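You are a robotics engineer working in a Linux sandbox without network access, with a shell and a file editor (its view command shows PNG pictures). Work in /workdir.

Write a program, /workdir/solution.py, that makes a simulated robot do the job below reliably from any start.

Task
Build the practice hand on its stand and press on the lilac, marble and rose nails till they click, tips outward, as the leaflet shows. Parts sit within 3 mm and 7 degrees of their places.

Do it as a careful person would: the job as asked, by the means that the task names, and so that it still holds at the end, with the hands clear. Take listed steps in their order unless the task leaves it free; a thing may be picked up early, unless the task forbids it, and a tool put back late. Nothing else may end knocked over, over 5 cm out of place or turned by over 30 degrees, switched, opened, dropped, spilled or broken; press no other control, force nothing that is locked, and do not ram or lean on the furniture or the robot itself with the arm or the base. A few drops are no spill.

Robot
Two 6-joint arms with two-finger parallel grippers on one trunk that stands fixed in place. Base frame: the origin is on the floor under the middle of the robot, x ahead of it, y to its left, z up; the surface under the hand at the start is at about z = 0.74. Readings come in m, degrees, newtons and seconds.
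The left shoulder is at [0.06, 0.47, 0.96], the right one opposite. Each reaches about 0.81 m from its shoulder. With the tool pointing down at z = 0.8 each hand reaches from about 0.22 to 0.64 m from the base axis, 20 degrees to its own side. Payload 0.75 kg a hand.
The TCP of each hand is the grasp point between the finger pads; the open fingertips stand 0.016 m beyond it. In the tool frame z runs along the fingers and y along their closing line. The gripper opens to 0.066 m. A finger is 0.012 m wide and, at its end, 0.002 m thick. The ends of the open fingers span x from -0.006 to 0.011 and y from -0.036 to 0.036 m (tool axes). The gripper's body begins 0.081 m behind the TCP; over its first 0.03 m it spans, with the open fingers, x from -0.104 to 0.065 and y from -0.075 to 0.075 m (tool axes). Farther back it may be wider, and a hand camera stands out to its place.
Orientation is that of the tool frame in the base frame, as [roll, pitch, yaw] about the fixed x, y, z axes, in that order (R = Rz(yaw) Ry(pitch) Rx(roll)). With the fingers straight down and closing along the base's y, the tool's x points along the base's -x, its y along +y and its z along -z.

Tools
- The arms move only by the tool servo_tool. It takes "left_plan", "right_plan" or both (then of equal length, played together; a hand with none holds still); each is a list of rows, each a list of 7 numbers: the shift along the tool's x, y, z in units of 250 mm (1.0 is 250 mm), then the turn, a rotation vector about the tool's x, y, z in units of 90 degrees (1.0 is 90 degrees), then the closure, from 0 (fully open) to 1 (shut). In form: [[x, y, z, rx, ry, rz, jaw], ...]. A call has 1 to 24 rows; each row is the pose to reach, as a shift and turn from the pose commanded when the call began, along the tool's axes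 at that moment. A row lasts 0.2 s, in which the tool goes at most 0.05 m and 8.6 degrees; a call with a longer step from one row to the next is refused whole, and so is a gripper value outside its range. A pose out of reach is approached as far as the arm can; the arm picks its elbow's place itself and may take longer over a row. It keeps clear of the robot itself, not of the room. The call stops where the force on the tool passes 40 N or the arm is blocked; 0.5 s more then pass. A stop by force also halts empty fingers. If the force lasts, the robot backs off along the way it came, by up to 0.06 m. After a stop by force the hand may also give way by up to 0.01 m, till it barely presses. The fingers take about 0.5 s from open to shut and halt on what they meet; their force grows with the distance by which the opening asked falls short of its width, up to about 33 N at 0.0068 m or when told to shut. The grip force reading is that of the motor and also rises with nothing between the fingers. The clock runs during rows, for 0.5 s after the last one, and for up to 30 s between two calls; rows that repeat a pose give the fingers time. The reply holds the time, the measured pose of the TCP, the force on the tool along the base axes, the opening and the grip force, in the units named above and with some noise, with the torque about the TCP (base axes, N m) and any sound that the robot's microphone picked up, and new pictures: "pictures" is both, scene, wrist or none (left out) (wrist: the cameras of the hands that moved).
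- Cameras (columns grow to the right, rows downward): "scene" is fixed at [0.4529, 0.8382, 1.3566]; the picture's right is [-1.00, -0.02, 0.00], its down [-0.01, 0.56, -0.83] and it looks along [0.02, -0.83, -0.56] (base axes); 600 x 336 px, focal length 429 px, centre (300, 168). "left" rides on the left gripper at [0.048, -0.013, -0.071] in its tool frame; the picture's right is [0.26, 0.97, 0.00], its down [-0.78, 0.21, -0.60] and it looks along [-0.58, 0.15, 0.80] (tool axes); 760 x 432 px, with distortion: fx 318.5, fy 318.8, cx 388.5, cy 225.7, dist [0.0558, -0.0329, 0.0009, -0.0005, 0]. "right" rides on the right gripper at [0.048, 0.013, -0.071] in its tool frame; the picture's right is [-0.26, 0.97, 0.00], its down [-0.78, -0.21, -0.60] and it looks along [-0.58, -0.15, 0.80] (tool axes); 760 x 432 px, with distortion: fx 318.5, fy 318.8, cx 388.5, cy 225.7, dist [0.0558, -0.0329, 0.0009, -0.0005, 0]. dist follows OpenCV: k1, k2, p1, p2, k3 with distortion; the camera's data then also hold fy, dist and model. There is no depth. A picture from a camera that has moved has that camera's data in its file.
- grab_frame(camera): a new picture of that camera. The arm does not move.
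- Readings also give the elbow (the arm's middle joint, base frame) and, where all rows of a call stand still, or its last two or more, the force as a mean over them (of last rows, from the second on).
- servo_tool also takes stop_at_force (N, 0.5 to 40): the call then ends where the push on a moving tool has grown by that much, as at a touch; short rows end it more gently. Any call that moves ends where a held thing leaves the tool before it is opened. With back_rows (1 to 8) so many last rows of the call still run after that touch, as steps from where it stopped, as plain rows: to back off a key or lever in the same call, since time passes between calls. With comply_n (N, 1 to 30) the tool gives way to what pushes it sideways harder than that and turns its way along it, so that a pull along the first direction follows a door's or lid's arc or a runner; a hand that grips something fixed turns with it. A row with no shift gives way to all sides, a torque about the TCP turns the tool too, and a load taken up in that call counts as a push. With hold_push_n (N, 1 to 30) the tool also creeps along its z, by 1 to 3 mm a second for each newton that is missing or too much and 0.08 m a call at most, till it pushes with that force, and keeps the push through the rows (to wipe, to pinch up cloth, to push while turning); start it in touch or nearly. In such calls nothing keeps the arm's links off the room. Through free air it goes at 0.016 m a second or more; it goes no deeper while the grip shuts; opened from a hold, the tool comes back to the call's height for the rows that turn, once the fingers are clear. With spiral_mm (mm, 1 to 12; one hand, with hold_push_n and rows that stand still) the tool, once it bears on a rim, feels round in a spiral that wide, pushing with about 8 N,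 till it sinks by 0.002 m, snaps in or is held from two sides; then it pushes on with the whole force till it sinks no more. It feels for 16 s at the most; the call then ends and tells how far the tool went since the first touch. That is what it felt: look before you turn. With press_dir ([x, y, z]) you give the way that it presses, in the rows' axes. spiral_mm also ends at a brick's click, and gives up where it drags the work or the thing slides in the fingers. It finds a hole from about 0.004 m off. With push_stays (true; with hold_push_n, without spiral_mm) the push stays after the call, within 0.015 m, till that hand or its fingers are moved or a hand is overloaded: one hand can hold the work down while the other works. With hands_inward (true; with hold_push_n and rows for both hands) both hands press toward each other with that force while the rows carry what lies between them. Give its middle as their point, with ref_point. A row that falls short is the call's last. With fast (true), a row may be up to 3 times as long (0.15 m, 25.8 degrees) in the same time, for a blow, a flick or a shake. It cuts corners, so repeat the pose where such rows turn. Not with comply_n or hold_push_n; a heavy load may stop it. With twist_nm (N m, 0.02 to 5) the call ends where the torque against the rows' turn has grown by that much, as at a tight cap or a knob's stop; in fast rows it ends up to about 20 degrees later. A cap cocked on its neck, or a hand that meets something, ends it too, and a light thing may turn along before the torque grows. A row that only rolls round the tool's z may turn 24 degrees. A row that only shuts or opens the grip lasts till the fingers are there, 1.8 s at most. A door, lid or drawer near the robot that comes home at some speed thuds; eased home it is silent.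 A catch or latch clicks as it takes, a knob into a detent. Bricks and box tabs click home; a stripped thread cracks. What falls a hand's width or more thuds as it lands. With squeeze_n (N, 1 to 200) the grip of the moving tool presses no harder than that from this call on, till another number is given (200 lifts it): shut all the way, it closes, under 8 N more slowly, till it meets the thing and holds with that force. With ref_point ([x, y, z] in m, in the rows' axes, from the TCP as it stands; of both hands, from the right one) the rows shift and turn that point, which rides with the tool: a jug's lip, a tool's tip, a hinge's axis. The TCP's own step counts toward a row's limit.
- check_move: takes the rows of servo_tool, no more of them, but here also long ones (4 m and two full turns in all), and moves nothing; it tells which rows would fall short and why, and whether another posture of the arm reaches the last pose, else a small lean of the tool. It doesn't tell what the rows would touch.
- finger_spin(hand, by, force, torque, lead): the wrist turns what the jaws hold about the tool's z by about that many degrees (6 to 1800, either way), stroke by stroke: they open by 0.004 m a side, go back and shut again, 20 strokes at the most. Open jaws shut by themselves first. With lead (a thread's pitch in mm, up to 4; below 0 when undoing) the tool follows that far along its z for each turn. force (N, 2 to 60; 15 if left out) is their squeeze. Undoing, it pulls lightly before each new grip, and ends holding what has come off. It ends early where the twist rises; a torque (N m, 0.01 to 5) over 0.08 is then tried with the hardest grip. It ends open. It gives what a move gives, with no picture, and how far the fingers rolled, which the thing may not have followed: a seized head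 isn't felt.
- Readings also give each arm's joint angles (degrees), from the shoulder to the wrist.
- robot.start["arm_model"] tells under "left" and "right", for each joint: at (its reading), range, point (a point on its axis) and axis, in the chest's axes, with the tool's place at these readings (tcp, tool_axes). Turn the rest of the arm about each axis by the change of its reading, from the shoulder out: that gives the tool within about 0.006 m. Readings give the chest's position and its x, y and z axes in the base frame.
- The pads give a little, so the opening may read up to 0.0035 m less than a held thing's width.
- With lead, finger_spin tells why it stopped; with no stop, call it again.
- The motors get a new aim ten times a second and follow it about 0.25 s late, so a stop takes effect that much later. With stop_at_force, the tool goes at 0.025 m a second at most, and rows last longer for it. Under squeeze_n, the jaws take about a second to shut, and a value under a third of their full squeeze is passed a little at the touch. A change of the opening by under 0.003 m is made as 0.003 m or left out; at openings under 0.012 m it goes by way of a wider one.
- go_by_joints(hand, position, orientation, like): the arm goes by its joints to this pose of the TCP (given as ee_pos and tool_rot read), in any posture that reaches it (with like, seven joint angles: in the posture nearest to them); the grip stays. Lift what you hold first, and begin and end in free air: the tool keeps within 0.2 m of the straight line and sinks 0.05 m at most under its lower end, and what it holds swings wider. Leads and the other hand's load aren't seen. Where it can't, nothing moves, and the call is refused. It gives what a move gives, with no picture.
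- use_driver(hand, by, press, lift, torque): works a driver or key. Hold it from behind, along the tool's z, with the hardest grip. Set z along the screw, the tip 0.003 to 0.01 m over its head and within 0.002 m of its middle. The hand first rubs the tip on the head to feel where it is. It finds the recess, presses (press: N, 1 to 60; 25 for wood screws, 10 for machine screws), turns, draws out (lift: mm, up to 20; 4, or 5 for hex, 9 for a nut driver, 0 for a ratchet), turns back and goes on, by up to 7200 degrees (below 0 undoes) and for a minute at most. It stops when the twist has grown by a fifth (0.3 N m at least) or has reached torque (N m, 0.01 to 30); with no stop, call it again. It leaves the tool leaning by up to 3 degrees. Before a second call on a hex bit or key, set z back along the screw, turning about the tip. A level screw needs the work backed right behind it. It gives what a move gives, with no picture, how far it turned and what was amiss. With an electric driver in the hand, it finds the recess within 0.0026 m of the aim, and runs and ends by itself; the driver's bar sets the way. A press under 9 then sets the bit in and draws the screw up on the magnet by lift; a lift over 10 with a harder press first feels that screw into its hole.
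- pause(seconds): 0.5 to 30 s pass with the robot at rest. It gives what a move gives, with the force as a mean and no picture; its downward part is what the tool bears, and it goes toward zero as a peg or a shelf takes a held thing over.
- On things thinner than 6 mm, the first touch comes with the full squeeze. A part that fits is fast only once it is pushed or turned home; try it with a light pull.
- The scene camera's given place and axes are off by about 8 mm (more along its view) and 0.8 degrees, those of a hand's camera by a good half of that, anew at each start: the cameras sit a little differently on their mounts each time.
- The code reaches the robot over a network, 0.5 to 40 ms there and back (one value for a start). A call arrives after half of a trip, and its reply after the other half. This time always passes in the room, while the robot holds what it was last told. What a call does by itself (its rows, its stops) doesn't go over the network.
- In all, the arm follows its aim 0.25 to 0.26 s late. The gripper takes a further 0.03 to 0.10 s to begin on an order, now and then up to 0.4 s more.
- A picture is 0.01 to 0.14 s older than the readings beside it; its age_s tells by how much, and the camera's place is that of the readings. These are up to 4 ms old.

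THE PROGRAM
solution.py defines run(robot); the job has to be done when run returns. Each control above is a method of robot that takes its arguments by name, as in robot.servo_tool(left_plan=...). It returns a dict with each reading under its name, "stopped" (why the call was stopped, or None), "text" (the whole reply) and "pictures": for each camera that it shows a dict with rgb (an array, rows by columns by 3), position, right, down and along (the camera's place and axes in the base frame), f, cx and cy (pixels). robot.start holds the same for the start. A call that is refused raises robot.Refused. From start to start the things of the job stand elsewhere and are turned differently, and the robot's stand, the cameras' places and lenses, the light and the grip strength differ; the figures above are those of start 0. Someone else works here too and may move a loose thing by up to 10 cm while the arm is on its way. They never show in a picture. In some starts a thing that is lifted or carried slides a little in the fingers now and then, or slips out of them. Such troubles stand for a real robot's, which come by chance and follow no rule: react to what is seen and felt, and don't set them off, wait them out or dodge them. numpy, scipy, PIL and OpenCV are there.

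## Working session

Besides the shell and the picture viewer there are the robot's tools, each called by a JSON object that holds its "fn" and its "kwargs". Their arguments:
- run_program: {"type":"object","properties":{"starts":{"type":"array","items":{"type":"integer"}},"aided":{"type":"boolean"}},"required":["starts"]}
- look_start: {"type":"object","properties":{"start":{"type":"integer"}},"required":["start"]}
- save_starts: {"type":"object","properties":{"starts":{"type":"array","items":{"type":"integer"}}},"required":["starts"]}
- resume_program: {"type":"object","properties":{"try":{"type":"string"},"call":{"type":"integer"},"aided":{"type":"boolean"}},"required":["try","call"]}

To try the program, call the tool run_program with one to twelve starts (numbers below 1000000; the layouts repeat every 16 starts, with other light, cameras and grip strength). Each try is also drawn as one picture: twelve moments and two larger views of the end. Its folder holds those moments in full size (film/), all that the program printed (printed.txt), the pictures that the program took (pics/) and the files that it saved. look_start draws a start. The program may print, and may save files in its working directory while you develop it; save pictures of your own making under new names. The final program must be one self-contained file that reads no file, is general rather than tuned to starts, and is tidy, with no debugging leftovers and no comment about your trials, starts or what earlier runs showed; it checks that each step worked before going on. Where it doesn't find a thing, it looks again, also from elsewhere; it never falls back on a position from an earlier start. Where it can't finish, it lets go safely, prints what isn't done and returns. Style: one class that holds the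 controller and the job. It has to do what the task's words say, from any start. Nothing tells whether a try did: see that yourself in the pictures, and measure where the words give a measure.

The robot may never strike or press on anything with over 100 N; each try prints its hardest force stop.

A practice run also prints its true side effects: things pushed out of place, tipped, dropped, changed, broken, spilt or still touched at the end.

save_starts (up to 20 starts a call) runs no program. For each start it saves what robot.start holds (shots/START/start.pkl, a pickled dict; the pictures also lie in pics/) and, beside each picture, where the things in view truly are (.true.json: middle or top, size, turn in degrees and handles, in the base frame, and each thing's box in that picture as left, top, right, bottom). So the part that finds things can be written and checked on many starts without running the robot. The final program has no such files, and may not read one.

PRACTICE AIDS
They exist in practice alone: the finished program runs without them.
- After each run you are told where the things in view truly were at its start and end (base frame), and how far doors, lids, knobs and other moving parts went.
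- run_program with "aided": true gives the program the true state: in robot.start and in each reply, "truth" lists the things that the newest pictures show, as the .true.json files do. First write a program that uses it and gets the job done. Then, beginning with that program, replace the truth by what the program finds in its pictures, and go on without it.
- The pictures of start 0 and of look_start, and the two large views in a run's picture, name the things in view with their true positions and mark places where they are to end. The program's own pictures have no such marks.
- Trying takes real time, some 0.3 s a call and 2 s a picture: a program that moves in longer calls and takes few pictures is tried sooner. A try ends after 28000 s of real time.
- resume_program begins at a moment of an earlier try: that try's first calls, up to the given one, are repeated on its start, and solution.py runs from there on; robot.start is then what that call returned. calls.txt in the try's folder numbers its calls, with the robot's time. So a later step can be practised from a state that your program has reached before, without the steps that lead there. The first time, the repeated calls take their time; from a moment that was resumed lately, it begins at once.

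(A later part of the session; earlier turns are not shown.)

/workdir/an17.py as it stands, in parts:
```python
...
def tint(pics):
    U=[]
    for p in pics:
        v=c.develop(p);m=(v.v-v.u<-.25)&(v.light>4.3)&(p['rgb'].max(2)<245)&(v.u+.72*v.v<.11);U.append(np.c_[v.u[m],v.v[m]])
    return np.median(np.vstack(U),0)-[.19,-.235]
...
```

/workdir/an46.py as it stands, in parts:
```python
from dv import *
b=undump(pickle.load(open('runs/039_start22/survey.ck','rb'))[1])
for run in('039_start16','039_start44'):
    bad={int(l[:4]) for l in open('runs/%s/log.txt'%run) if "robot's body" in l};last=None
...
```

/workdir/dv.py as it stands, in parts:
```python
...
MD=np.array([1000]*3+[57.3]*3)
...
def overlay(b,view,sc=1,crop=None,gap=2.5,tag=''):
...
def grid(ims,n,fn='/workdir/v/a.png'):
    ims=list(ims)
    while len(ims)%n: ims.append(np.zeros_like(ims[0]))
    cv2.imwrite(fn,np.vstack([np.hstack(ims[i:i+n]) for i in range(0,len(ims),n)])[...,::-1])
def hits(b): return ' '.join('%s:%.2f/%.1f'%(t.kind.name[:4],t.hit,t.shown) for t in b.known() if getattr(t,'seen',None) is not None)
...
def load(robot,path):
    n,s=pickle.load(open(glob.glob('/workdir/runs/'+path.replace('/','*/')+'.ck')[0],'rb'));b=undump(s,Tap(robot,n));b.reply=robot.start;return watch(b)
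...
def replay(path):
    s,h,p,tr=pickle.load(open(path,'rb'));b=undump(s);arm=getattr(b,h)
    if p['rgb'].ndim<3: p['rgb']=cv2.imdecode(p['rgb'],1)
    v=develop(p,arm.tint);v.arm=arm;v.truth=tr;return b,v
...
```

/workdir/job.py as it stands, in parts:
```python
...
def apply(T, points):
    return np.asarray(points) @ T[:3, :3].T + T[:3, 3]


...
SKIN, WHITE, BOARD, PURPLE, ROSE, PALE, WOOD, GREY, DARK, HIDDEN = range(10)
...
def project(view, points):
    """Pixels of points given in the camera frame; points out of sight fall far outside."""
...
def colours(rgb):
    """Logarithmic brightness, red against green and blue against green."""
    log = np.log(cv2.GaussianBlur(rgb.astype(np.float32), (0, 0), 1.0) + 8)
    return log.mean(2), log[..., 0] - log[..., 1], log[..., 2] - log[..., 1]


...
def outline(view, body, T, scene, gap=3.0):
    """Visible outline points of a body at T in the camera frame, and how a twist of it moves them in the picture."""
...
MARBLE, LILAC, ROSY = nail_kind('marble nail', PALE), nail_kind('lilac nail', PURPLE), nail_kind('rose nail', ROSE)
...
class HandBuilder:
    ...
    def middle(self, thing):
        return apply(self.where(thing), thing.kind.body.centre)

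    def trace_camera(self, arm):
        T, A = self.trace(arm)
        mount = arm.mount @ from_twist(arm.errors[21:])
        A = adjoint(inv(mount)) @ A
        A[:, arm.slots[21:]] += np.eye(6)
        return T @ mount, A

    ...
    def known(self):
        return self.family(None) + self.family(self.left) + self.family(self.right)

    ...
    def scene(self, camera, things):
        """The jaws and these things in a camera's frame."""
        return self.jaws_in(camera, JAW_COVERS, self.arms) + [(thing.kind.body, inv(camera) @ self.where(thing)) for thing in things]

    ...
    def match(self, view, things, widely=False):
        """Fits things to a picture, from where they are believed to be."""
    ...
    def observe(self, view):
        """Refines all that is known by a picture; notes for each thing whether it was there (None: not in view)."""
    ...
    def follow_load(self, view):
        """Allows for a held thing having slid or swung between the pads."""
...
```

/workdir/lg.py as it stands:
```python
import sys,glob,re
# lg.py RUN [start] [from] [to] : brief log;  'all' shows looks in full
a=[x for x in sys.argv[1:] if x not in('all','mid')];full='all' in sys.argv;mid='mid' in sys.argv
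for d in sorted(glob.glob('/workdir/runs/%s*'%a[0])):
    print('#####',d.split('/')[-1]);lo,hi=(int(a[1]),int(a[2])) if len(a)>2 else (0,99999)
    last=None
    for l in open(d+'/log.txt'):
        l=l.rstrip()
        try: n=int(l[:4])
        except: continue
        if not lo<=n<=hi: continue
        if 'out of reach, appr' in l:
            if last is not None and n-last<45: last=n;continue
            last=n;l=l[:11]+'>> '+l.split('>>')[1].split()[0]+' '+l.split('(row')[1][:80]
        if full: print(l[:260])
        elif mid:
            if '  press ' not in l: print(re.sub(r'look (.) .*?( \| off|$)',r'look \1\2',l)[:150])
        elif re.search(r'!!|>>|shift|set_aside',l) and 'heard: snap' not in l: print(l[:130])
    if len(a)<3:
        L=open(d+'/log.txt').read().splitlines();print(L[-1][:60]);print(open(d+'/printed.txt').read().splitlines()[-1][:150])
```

View /workdir/v/a.png

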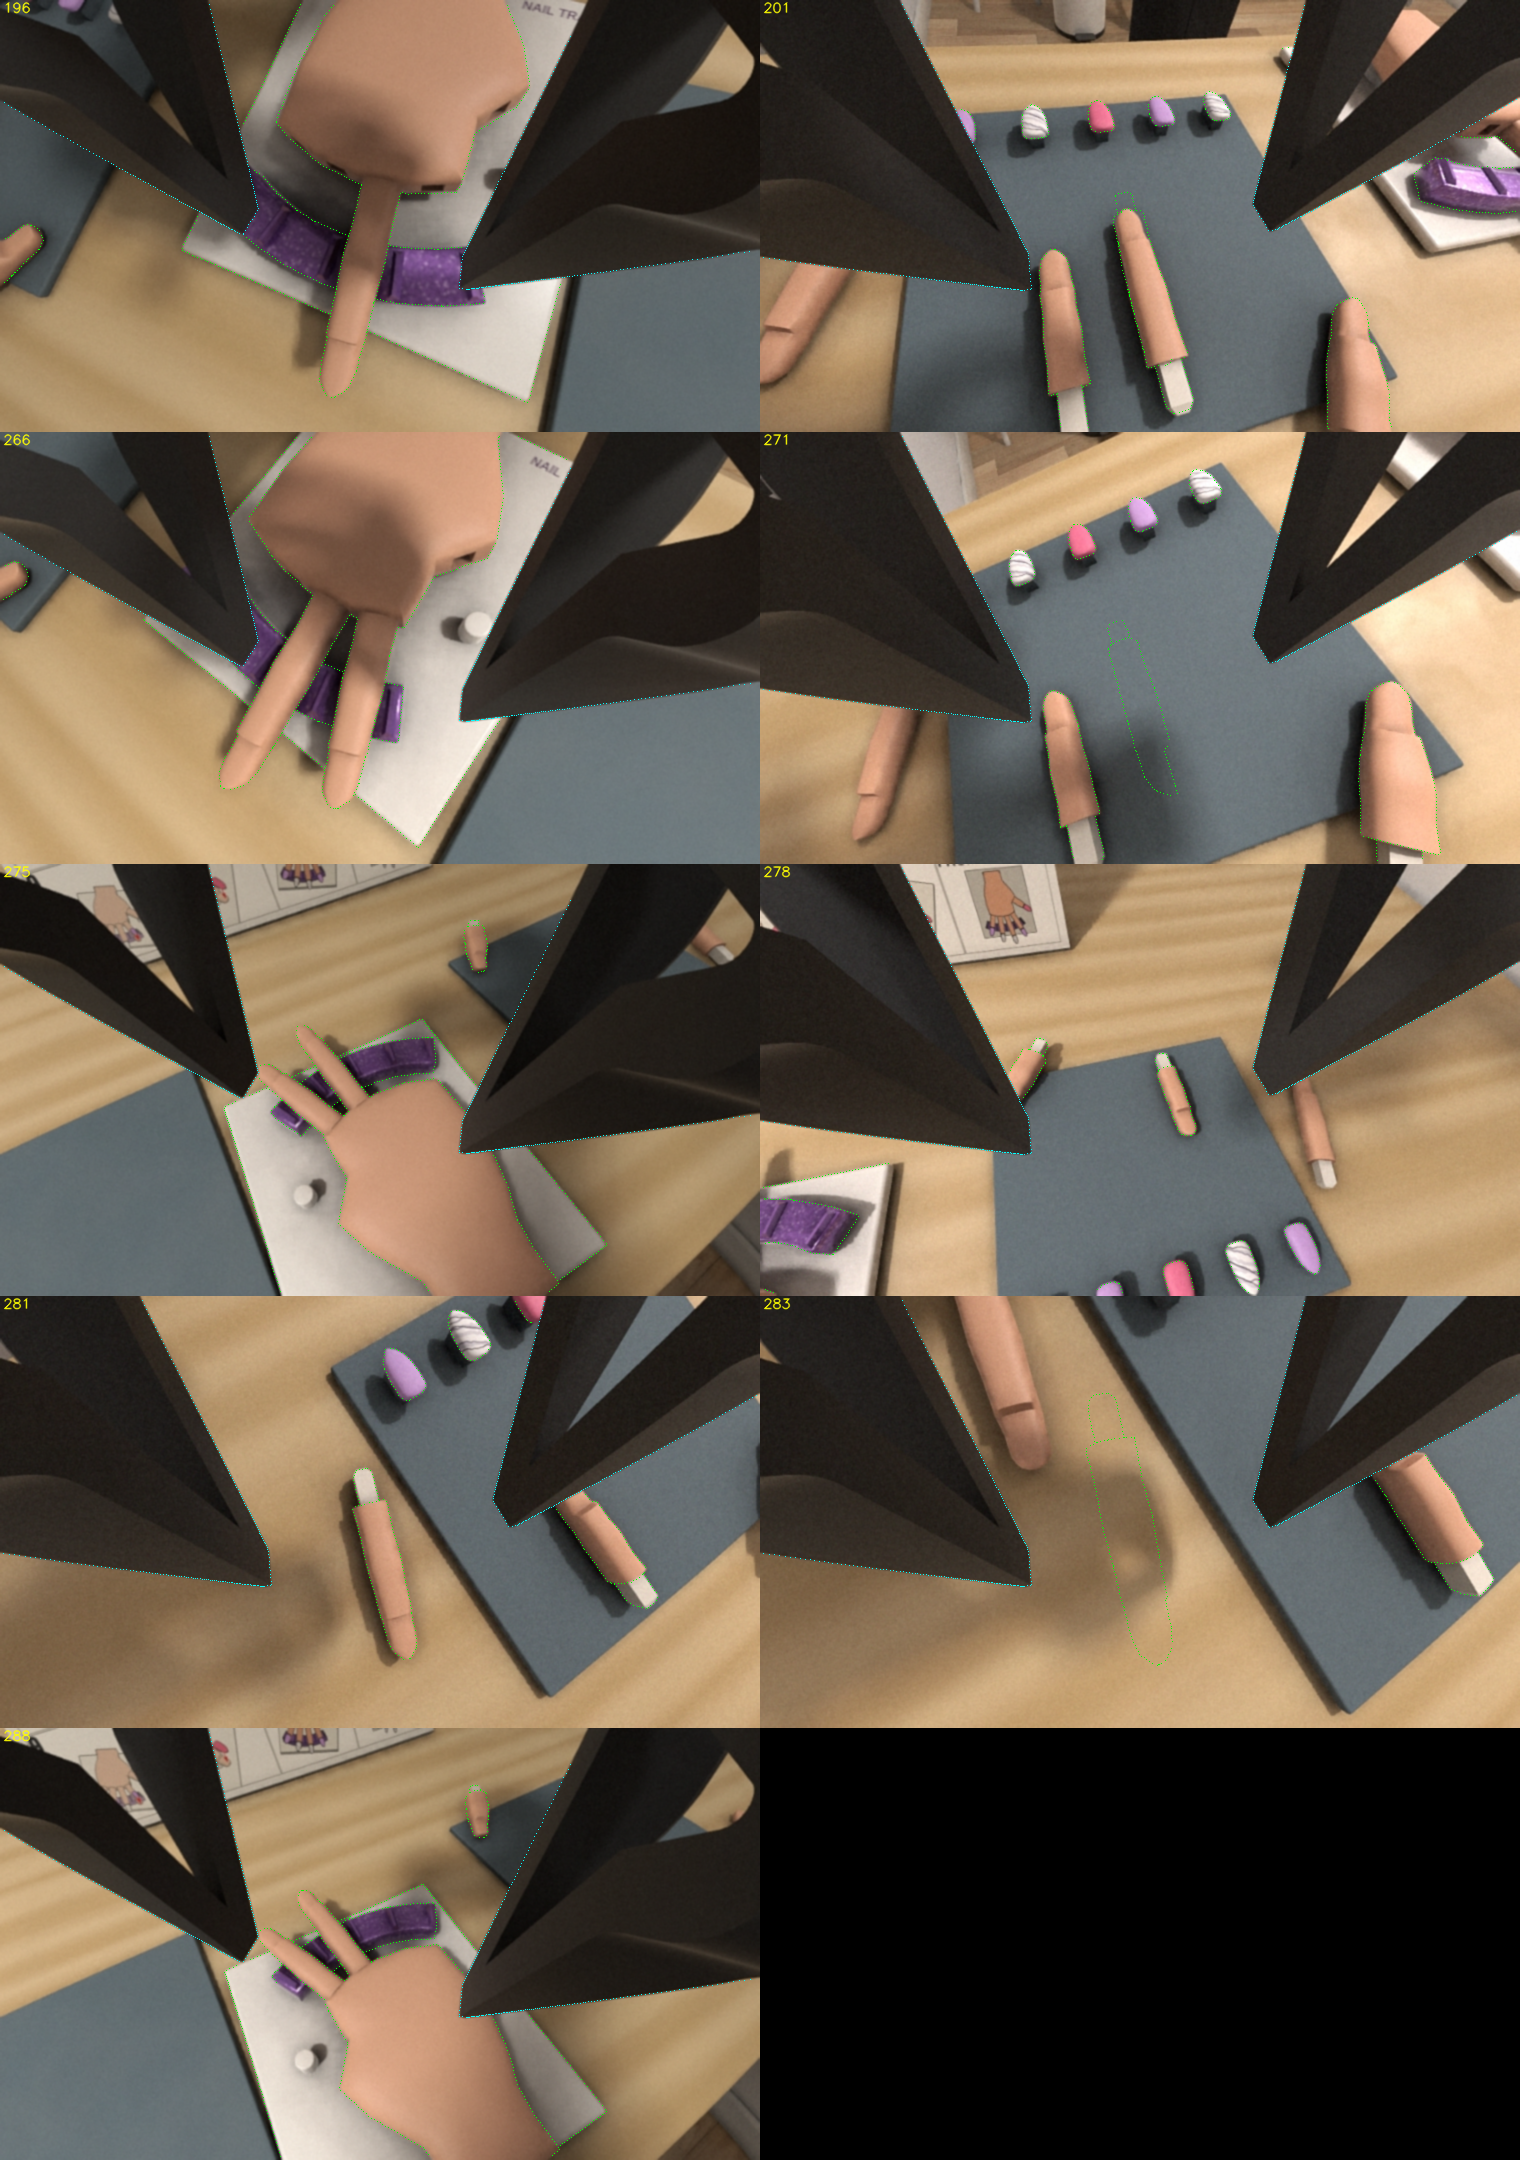

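```bash
cd /workdir && cat > an49.py <<'P'
from dv import *
ims=[[],[],[]];ref=None
for run,n in [('039_start16',327),('039_start16',329),('039_start16',331)]+[('039_start22',int(f[-8:-4])) for f in sorted(glob.glob('runs/039_start22/s0*.pkl')) if 340<int(f[-8:-4])<470]:
    b,v=replay('runs/%s/s%04d.pkl'%(run,n));t=v.arm.load
    if not t or t.kind is not MARBLE: continue
    if run[-2:]=='16':
        if ref is None: b.follow_load(v);b.observe(v);ref=t.T.copy()
        t.T=ref.copy()
    f=b.match(v,[t]);print(n,'%.2f'%f.hits[0],f.twists[0]*MD,len(f.rims[0].J))
    c=project(v,apply(inv(b.trace_camera(v.arm)[0]),b.middle(t))).astype(int);crop=(c[0]-40,c[1]-50,c[0]+40,c[1]+50)
    ims[0].append(overlay(b,v,2.4,crop,tag=str(n)));ims[1].append(cv2.resize(np.dstack([v.maps[PALE],v.maps[PALE]*.8+v.maps[SKIN]*.2,v.maps[PALE]])[crop[1]:crop[3],crop[0]:crop[2]][::-1,::-1]*255,None,fx=2.4,fy=2.4).astype(np.uint8))
grid(ims[0][:8]+ims[1][:8],len(ims[0][:8]))
P
python3 an49.py
```

```text
327 0.82 [-0.  -0.1  0.1 -0.1 -0.   0. ] 43
329 0.38 [ 0.  -0.  -0.  -0.1 -0.  -0. ] 33
331 0.39 [ 0.  -0.3  0.1 -0.  -0.  -0. ] 40
354 0.82 [-0.   0.   0.1  0.1 -0.2 -0. ] 45
356 0.82 [ 0.1 -0.   0.  -0.3 -0.1 -0.3] 37
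358 0.79 [ 0.  -0.  -0.   0.2 -0.1 -0.1] 26
412 0.84 [ 0.1  0.4  0.5 -0.  -0.3 -0.4] 40
415 0.78 [ 0.1  0.1 -0.1 -0.2  0.  -0. ] 38
417 0.74 [-0.  -0.1  0.1 -0.1 -0.1  0.1] 41
```

View /workdir/v/a.png

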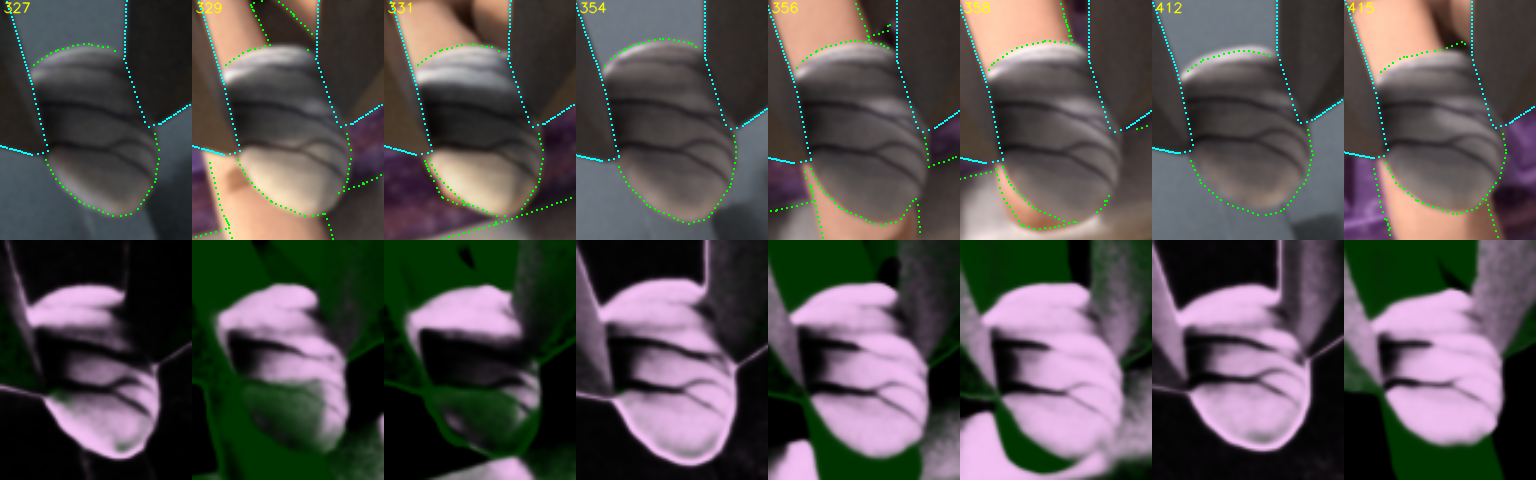

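```bash
cd /workdir && cat > an50.py <<'P'
from dv import *
rows=[]
for run in sorted(glob.glob('runs/039*')+glob.glob('runs/038*')+glob.glob('runs/033*')):
  R=[]
  for f in sorted(glob.glob(run+'/s0*.pkl')):
    n=int(f[-8:-4])
    if run[-2:]=='16' and n>327 or run[-2:]=='44' and n>470: continue
    s,h,p,tr=pickle.load(open(f,'rb'))
    try: b,v=replay(f)
    except Exception as e: continue
    cam=b.trace_camera(v.arm)[0];sc=b.scene(cam,b.known())
    M=[t for t,(body,T) in zip(b.known(),sc[4:]) if t.kind is MARBLE and len(outline(v,body,T,sc).J)>=15]
    if not M: continue
    b.observe(v);M=[t for t in M if t.T is not None]
    if not M: continue
    rgb=cv2.imdecode(p['rgb'],1) if p['rgb'].ndim<3 else p['rgb']
    light,u,w=colours(rgb);u=u-v.arm.tint[0];w=w-v.arm.tint[1];ch=np.hypot(u,w)
    nb=expit((0.07-w+u)/.025);br=expit((light-4.15)/.12);br2=expit((light-4.0)/.15);old=v.maps[PALE];H=[]
    for m in (old,np.clip((.33-ch)/.2,0,1)*nb*br,np.clip((.31-ch)/.16,0,1)*nb*br,np.clip((.33-ch)/.2,0,1)*nb*br2,np.clip((.35-np.hypot(1.4*u,w))/.2,0,1)*nb*br2):
        v.maps[PALE]=m.astype(np.float32);H.append(b.match(v,M).hits)
    R+=list(np.array(H).T)
  R=np.array(R)
  if len(R): print(run[-11:],len(R),'mean',R.mean(0)*100,'p10',np.percentile(R,10,axis=0)*100,'min',R.min(0)*100)
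P
time python3 an50.py
```

```text
/033_start6 31 mean [84.2 81.1 80.8 80.9 82.5] p10 [81.4 74.9 73.6 74.9 78.5] min [76.  47.2 39.9 46.8 58.2]
038_start15 37 mean [78.  84.3 84.4 84.5 83.6] p10 [69.6 79.7 80.  79.4 78.7] min [54.9 66.7 68.  68.4 72.2]
039_start16 11 mean [80.5 82.8 82.9 81.5 80.8] p10 [75.3 75.9 75.9 73.  73.4] min [74.1 72.3 72.3 72.2 73. ]
039_start22 65 mean [81.4 82.4 82.4 82.3 82.8] p10 [75.2 74.8 75.1 74.8 76.5] min [33.  48.6 49.2 47.1 40. ]
039_start34 12 mean [84.1 82.6 82.4 82.3 82.6] p10 [81.7 81.6 81.6 81.2 81.2] min [69.2 52.  49.5 52.  55.4]
039_start44 40 mean [84.3 83.9 83.8 83.4 83.9] p10 [81.  76.7 76.1 75.6 77.5] min [72.1 63.  58.4 63.  70. ]
real	1m47.803s
user	1m46.284s
sys	0m0.896s
```

```bash
cd /workdir && for r in 038_start15 039_start22; do grep -B1 "heard: snap" runs/$r/log.txt | grep press | cut -c1-80; grep -A1 "heard: snap" runs/$r/log.txt | grep press | cut -c1-80; done; tail -14 runs/039_start22/log.txt | cut -c1-100; python3 lg.py 039_start22 340 640 all | grep -A3 present | grep "off" | sed -e 's/stan[^ ]* //; s/crad[^ ]* //; s/palm[^ ]* //; s/marb[^ ]* //g; s/lila[^ ]* //g' | cut -c1-150
```

```text
 516  123s   press l [-1.4  0.8 -2.5] [-0.9  3.6 14.5]
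 572  246s   press r [-1.4 -0.2 -2.2] [-0.3 -2.6 11. ]
 656  418s   press l [-1.8  1.  -2.9] [-2.2  2.1 17.5]
 709  546s   press r [-0.8 -1.3 -2.1] [ 2.9  4.  13.7]
 517  125s   press l [-1.1  0.8 -3.9] [-1.5  3.4 23.9]
 573  249s   press r [-1.3 -0.5 -3.5] [ 2.6  2.8 18.5]
 657  422s   press l [-1.5  1.3 -3.9] [-0.2 -0.2 27.3]
 710  551s   press r [-0.8 -1.3 -3.1] [-0.5 -1.1 19.2]
 390  892s   press r [-2.1 -0.2 -3.2] [ 0.1 -0.6 19.4]
 449 1042s   press r [-2.8 -0.  -4.1] [ 0.5 -4.8 23.5]
 499 1173s   press r [-1.6 -1.1 -2.9] [ 0.6  1.8 12.8]
 580 1366s   press l [-1.7  0.4 -3. ] [ 0.1 -1.9 15.4]
 632 1496s   press r [-0.6 -1.4 -2.2] [-3.6 -4.   5.1]
 391  896s   press r [-2.  -0.3 -4.3] [-1.  -4.7 24.5]
 450 1046s   press r [-3.   1.  -4.8] [ 2.4  0.7 31.5]
 500 1178s   press r [-3.  -2.1 -4.4] [-1.2  0.5 20.7]
 581 1370s   press l [-1.9  0.9 -4.2] [-2.8  4.2 20.9]
 633 1499s   press r [-1.  -1.4 -3.6] [-2.6 -3.1 13.3]
 645 1525s review
 649 1534s   look r stan:0.82/0.6 crad:0.61/0.5 palm:0.75/0.7 long:0.77/0.7 marb:0.87/0.9 medi:0.62/
 649 1535s     cradle bar [ 0.1  0.8 -0.4  1.  -0.6 -0.1]
 649 1535s     palm [-0.1 -0.4  0.2  0.6 -0.3  0.1]
 649 1535s     middle finger [ 0.  -0.9 -0.5 -0.6  1.2 -0.8]
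 649 1535s     index finger [ 0.  -1.5 -0.9 -0.8  0.4 -0.8]
 649 1535s     ring finger [-0.1 -0.4 -0.2 -0.3 -0.2 -1.8]
 649 1535s     little finger [ 0.1 -0.2 -0.2 -0.2  0.1  0.8]
 649 1535s     thumb [ 0.4 -0.6 -0.4 -0.6 -0.8 -0.4]
 649 1535s     middle nail [-0.1 -0.2  0.8  0.2  0.2  1.4]
 649 1535s     ring nail [-0.2 -0.6  0.5 -0.2 -0.  -2.2]
 649 1535s     index nail [-0.2 -0.2  0.8 -0.5  0.6 -1.2]
 649 1535s     little nail [-0.3 -0.7  0.5  0.4 -0.5  2.6]
 649 1535s     thumb nail [ 0.5 -0.3  0.3 -0.8 -0.8  0.7]
 356  799s   look r long:0.65/0.3 medi:0.71/0.3 medi:0.84/0.4 shor:0.66/0.3  | off [ 0.6 -5.1 19.1 -1.  -0.2 -0.3]
 358  805s   look r long:0.58/0.3 medi:0.66/0.2 medi:0.83/0.3 shor:0.78/0.2  | off [ 0.8  0.   5.6  0.5 -0.1  0. ]
 415  946s   look r long:0.79/0.4 medi:0.67/0.5 medi:0.82/0.4 shor:0.83/0.5  | off [ 0.6 -2.  17.7 -0.3 -0.5 -0.2]
 417  950s   look r long:0.79/0.4 medi:0.63/0.5 medi:0.75/0.3 shor:0.84/0.3  | off [-2.5 -0.8  8.8  0.   0.3  0.3]
 472 1091s   look r long:0.85/0.4 medi:0.64/0.4 medi:0.76/0.4 shor:0.68/0.4  | off [-0.2 -3.5 21.6  1.  -0.1 -0.4]
 474 1097s   look r long:0.81/0.3 medi:0.28/0.3 medi:0.76/0.3 shor:0.70/0.2  | off [-0.6 -1.   7.5  0.2  0.1  0. ]
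 549 1277s   look l long:0.78/0.5 medi:0.60/0.4 medi:0.75/0.5 shor:0.81/0.3  | off [-2.2 -2.3 18.6 -0.5  0.3  0.3]
 551 1282s   look l long:0.79/0.5 medi:0.59/0.3 medi:0.76/0.4 shor:0.77/0.3  | off [ 1.5  0.3  8.9  0.5 -0.3 -0.3]
 606 1425s   look r long:0.64/0.3 medi:0.70/0.4 medi:0.58/0.2 thum:0.61/0.3 rose:0.82/0.6  | off [-1.3 -2.5 19.6 -0.5  0.   0.2]
 608 1431s   look r long:0.57/0.1 medi:0.70/0.3 thum:0.47/0.1 rose:0.83/0.6  | off [ 0.7 -1.3  5.5  0.4 -0.1 -0.1]
```

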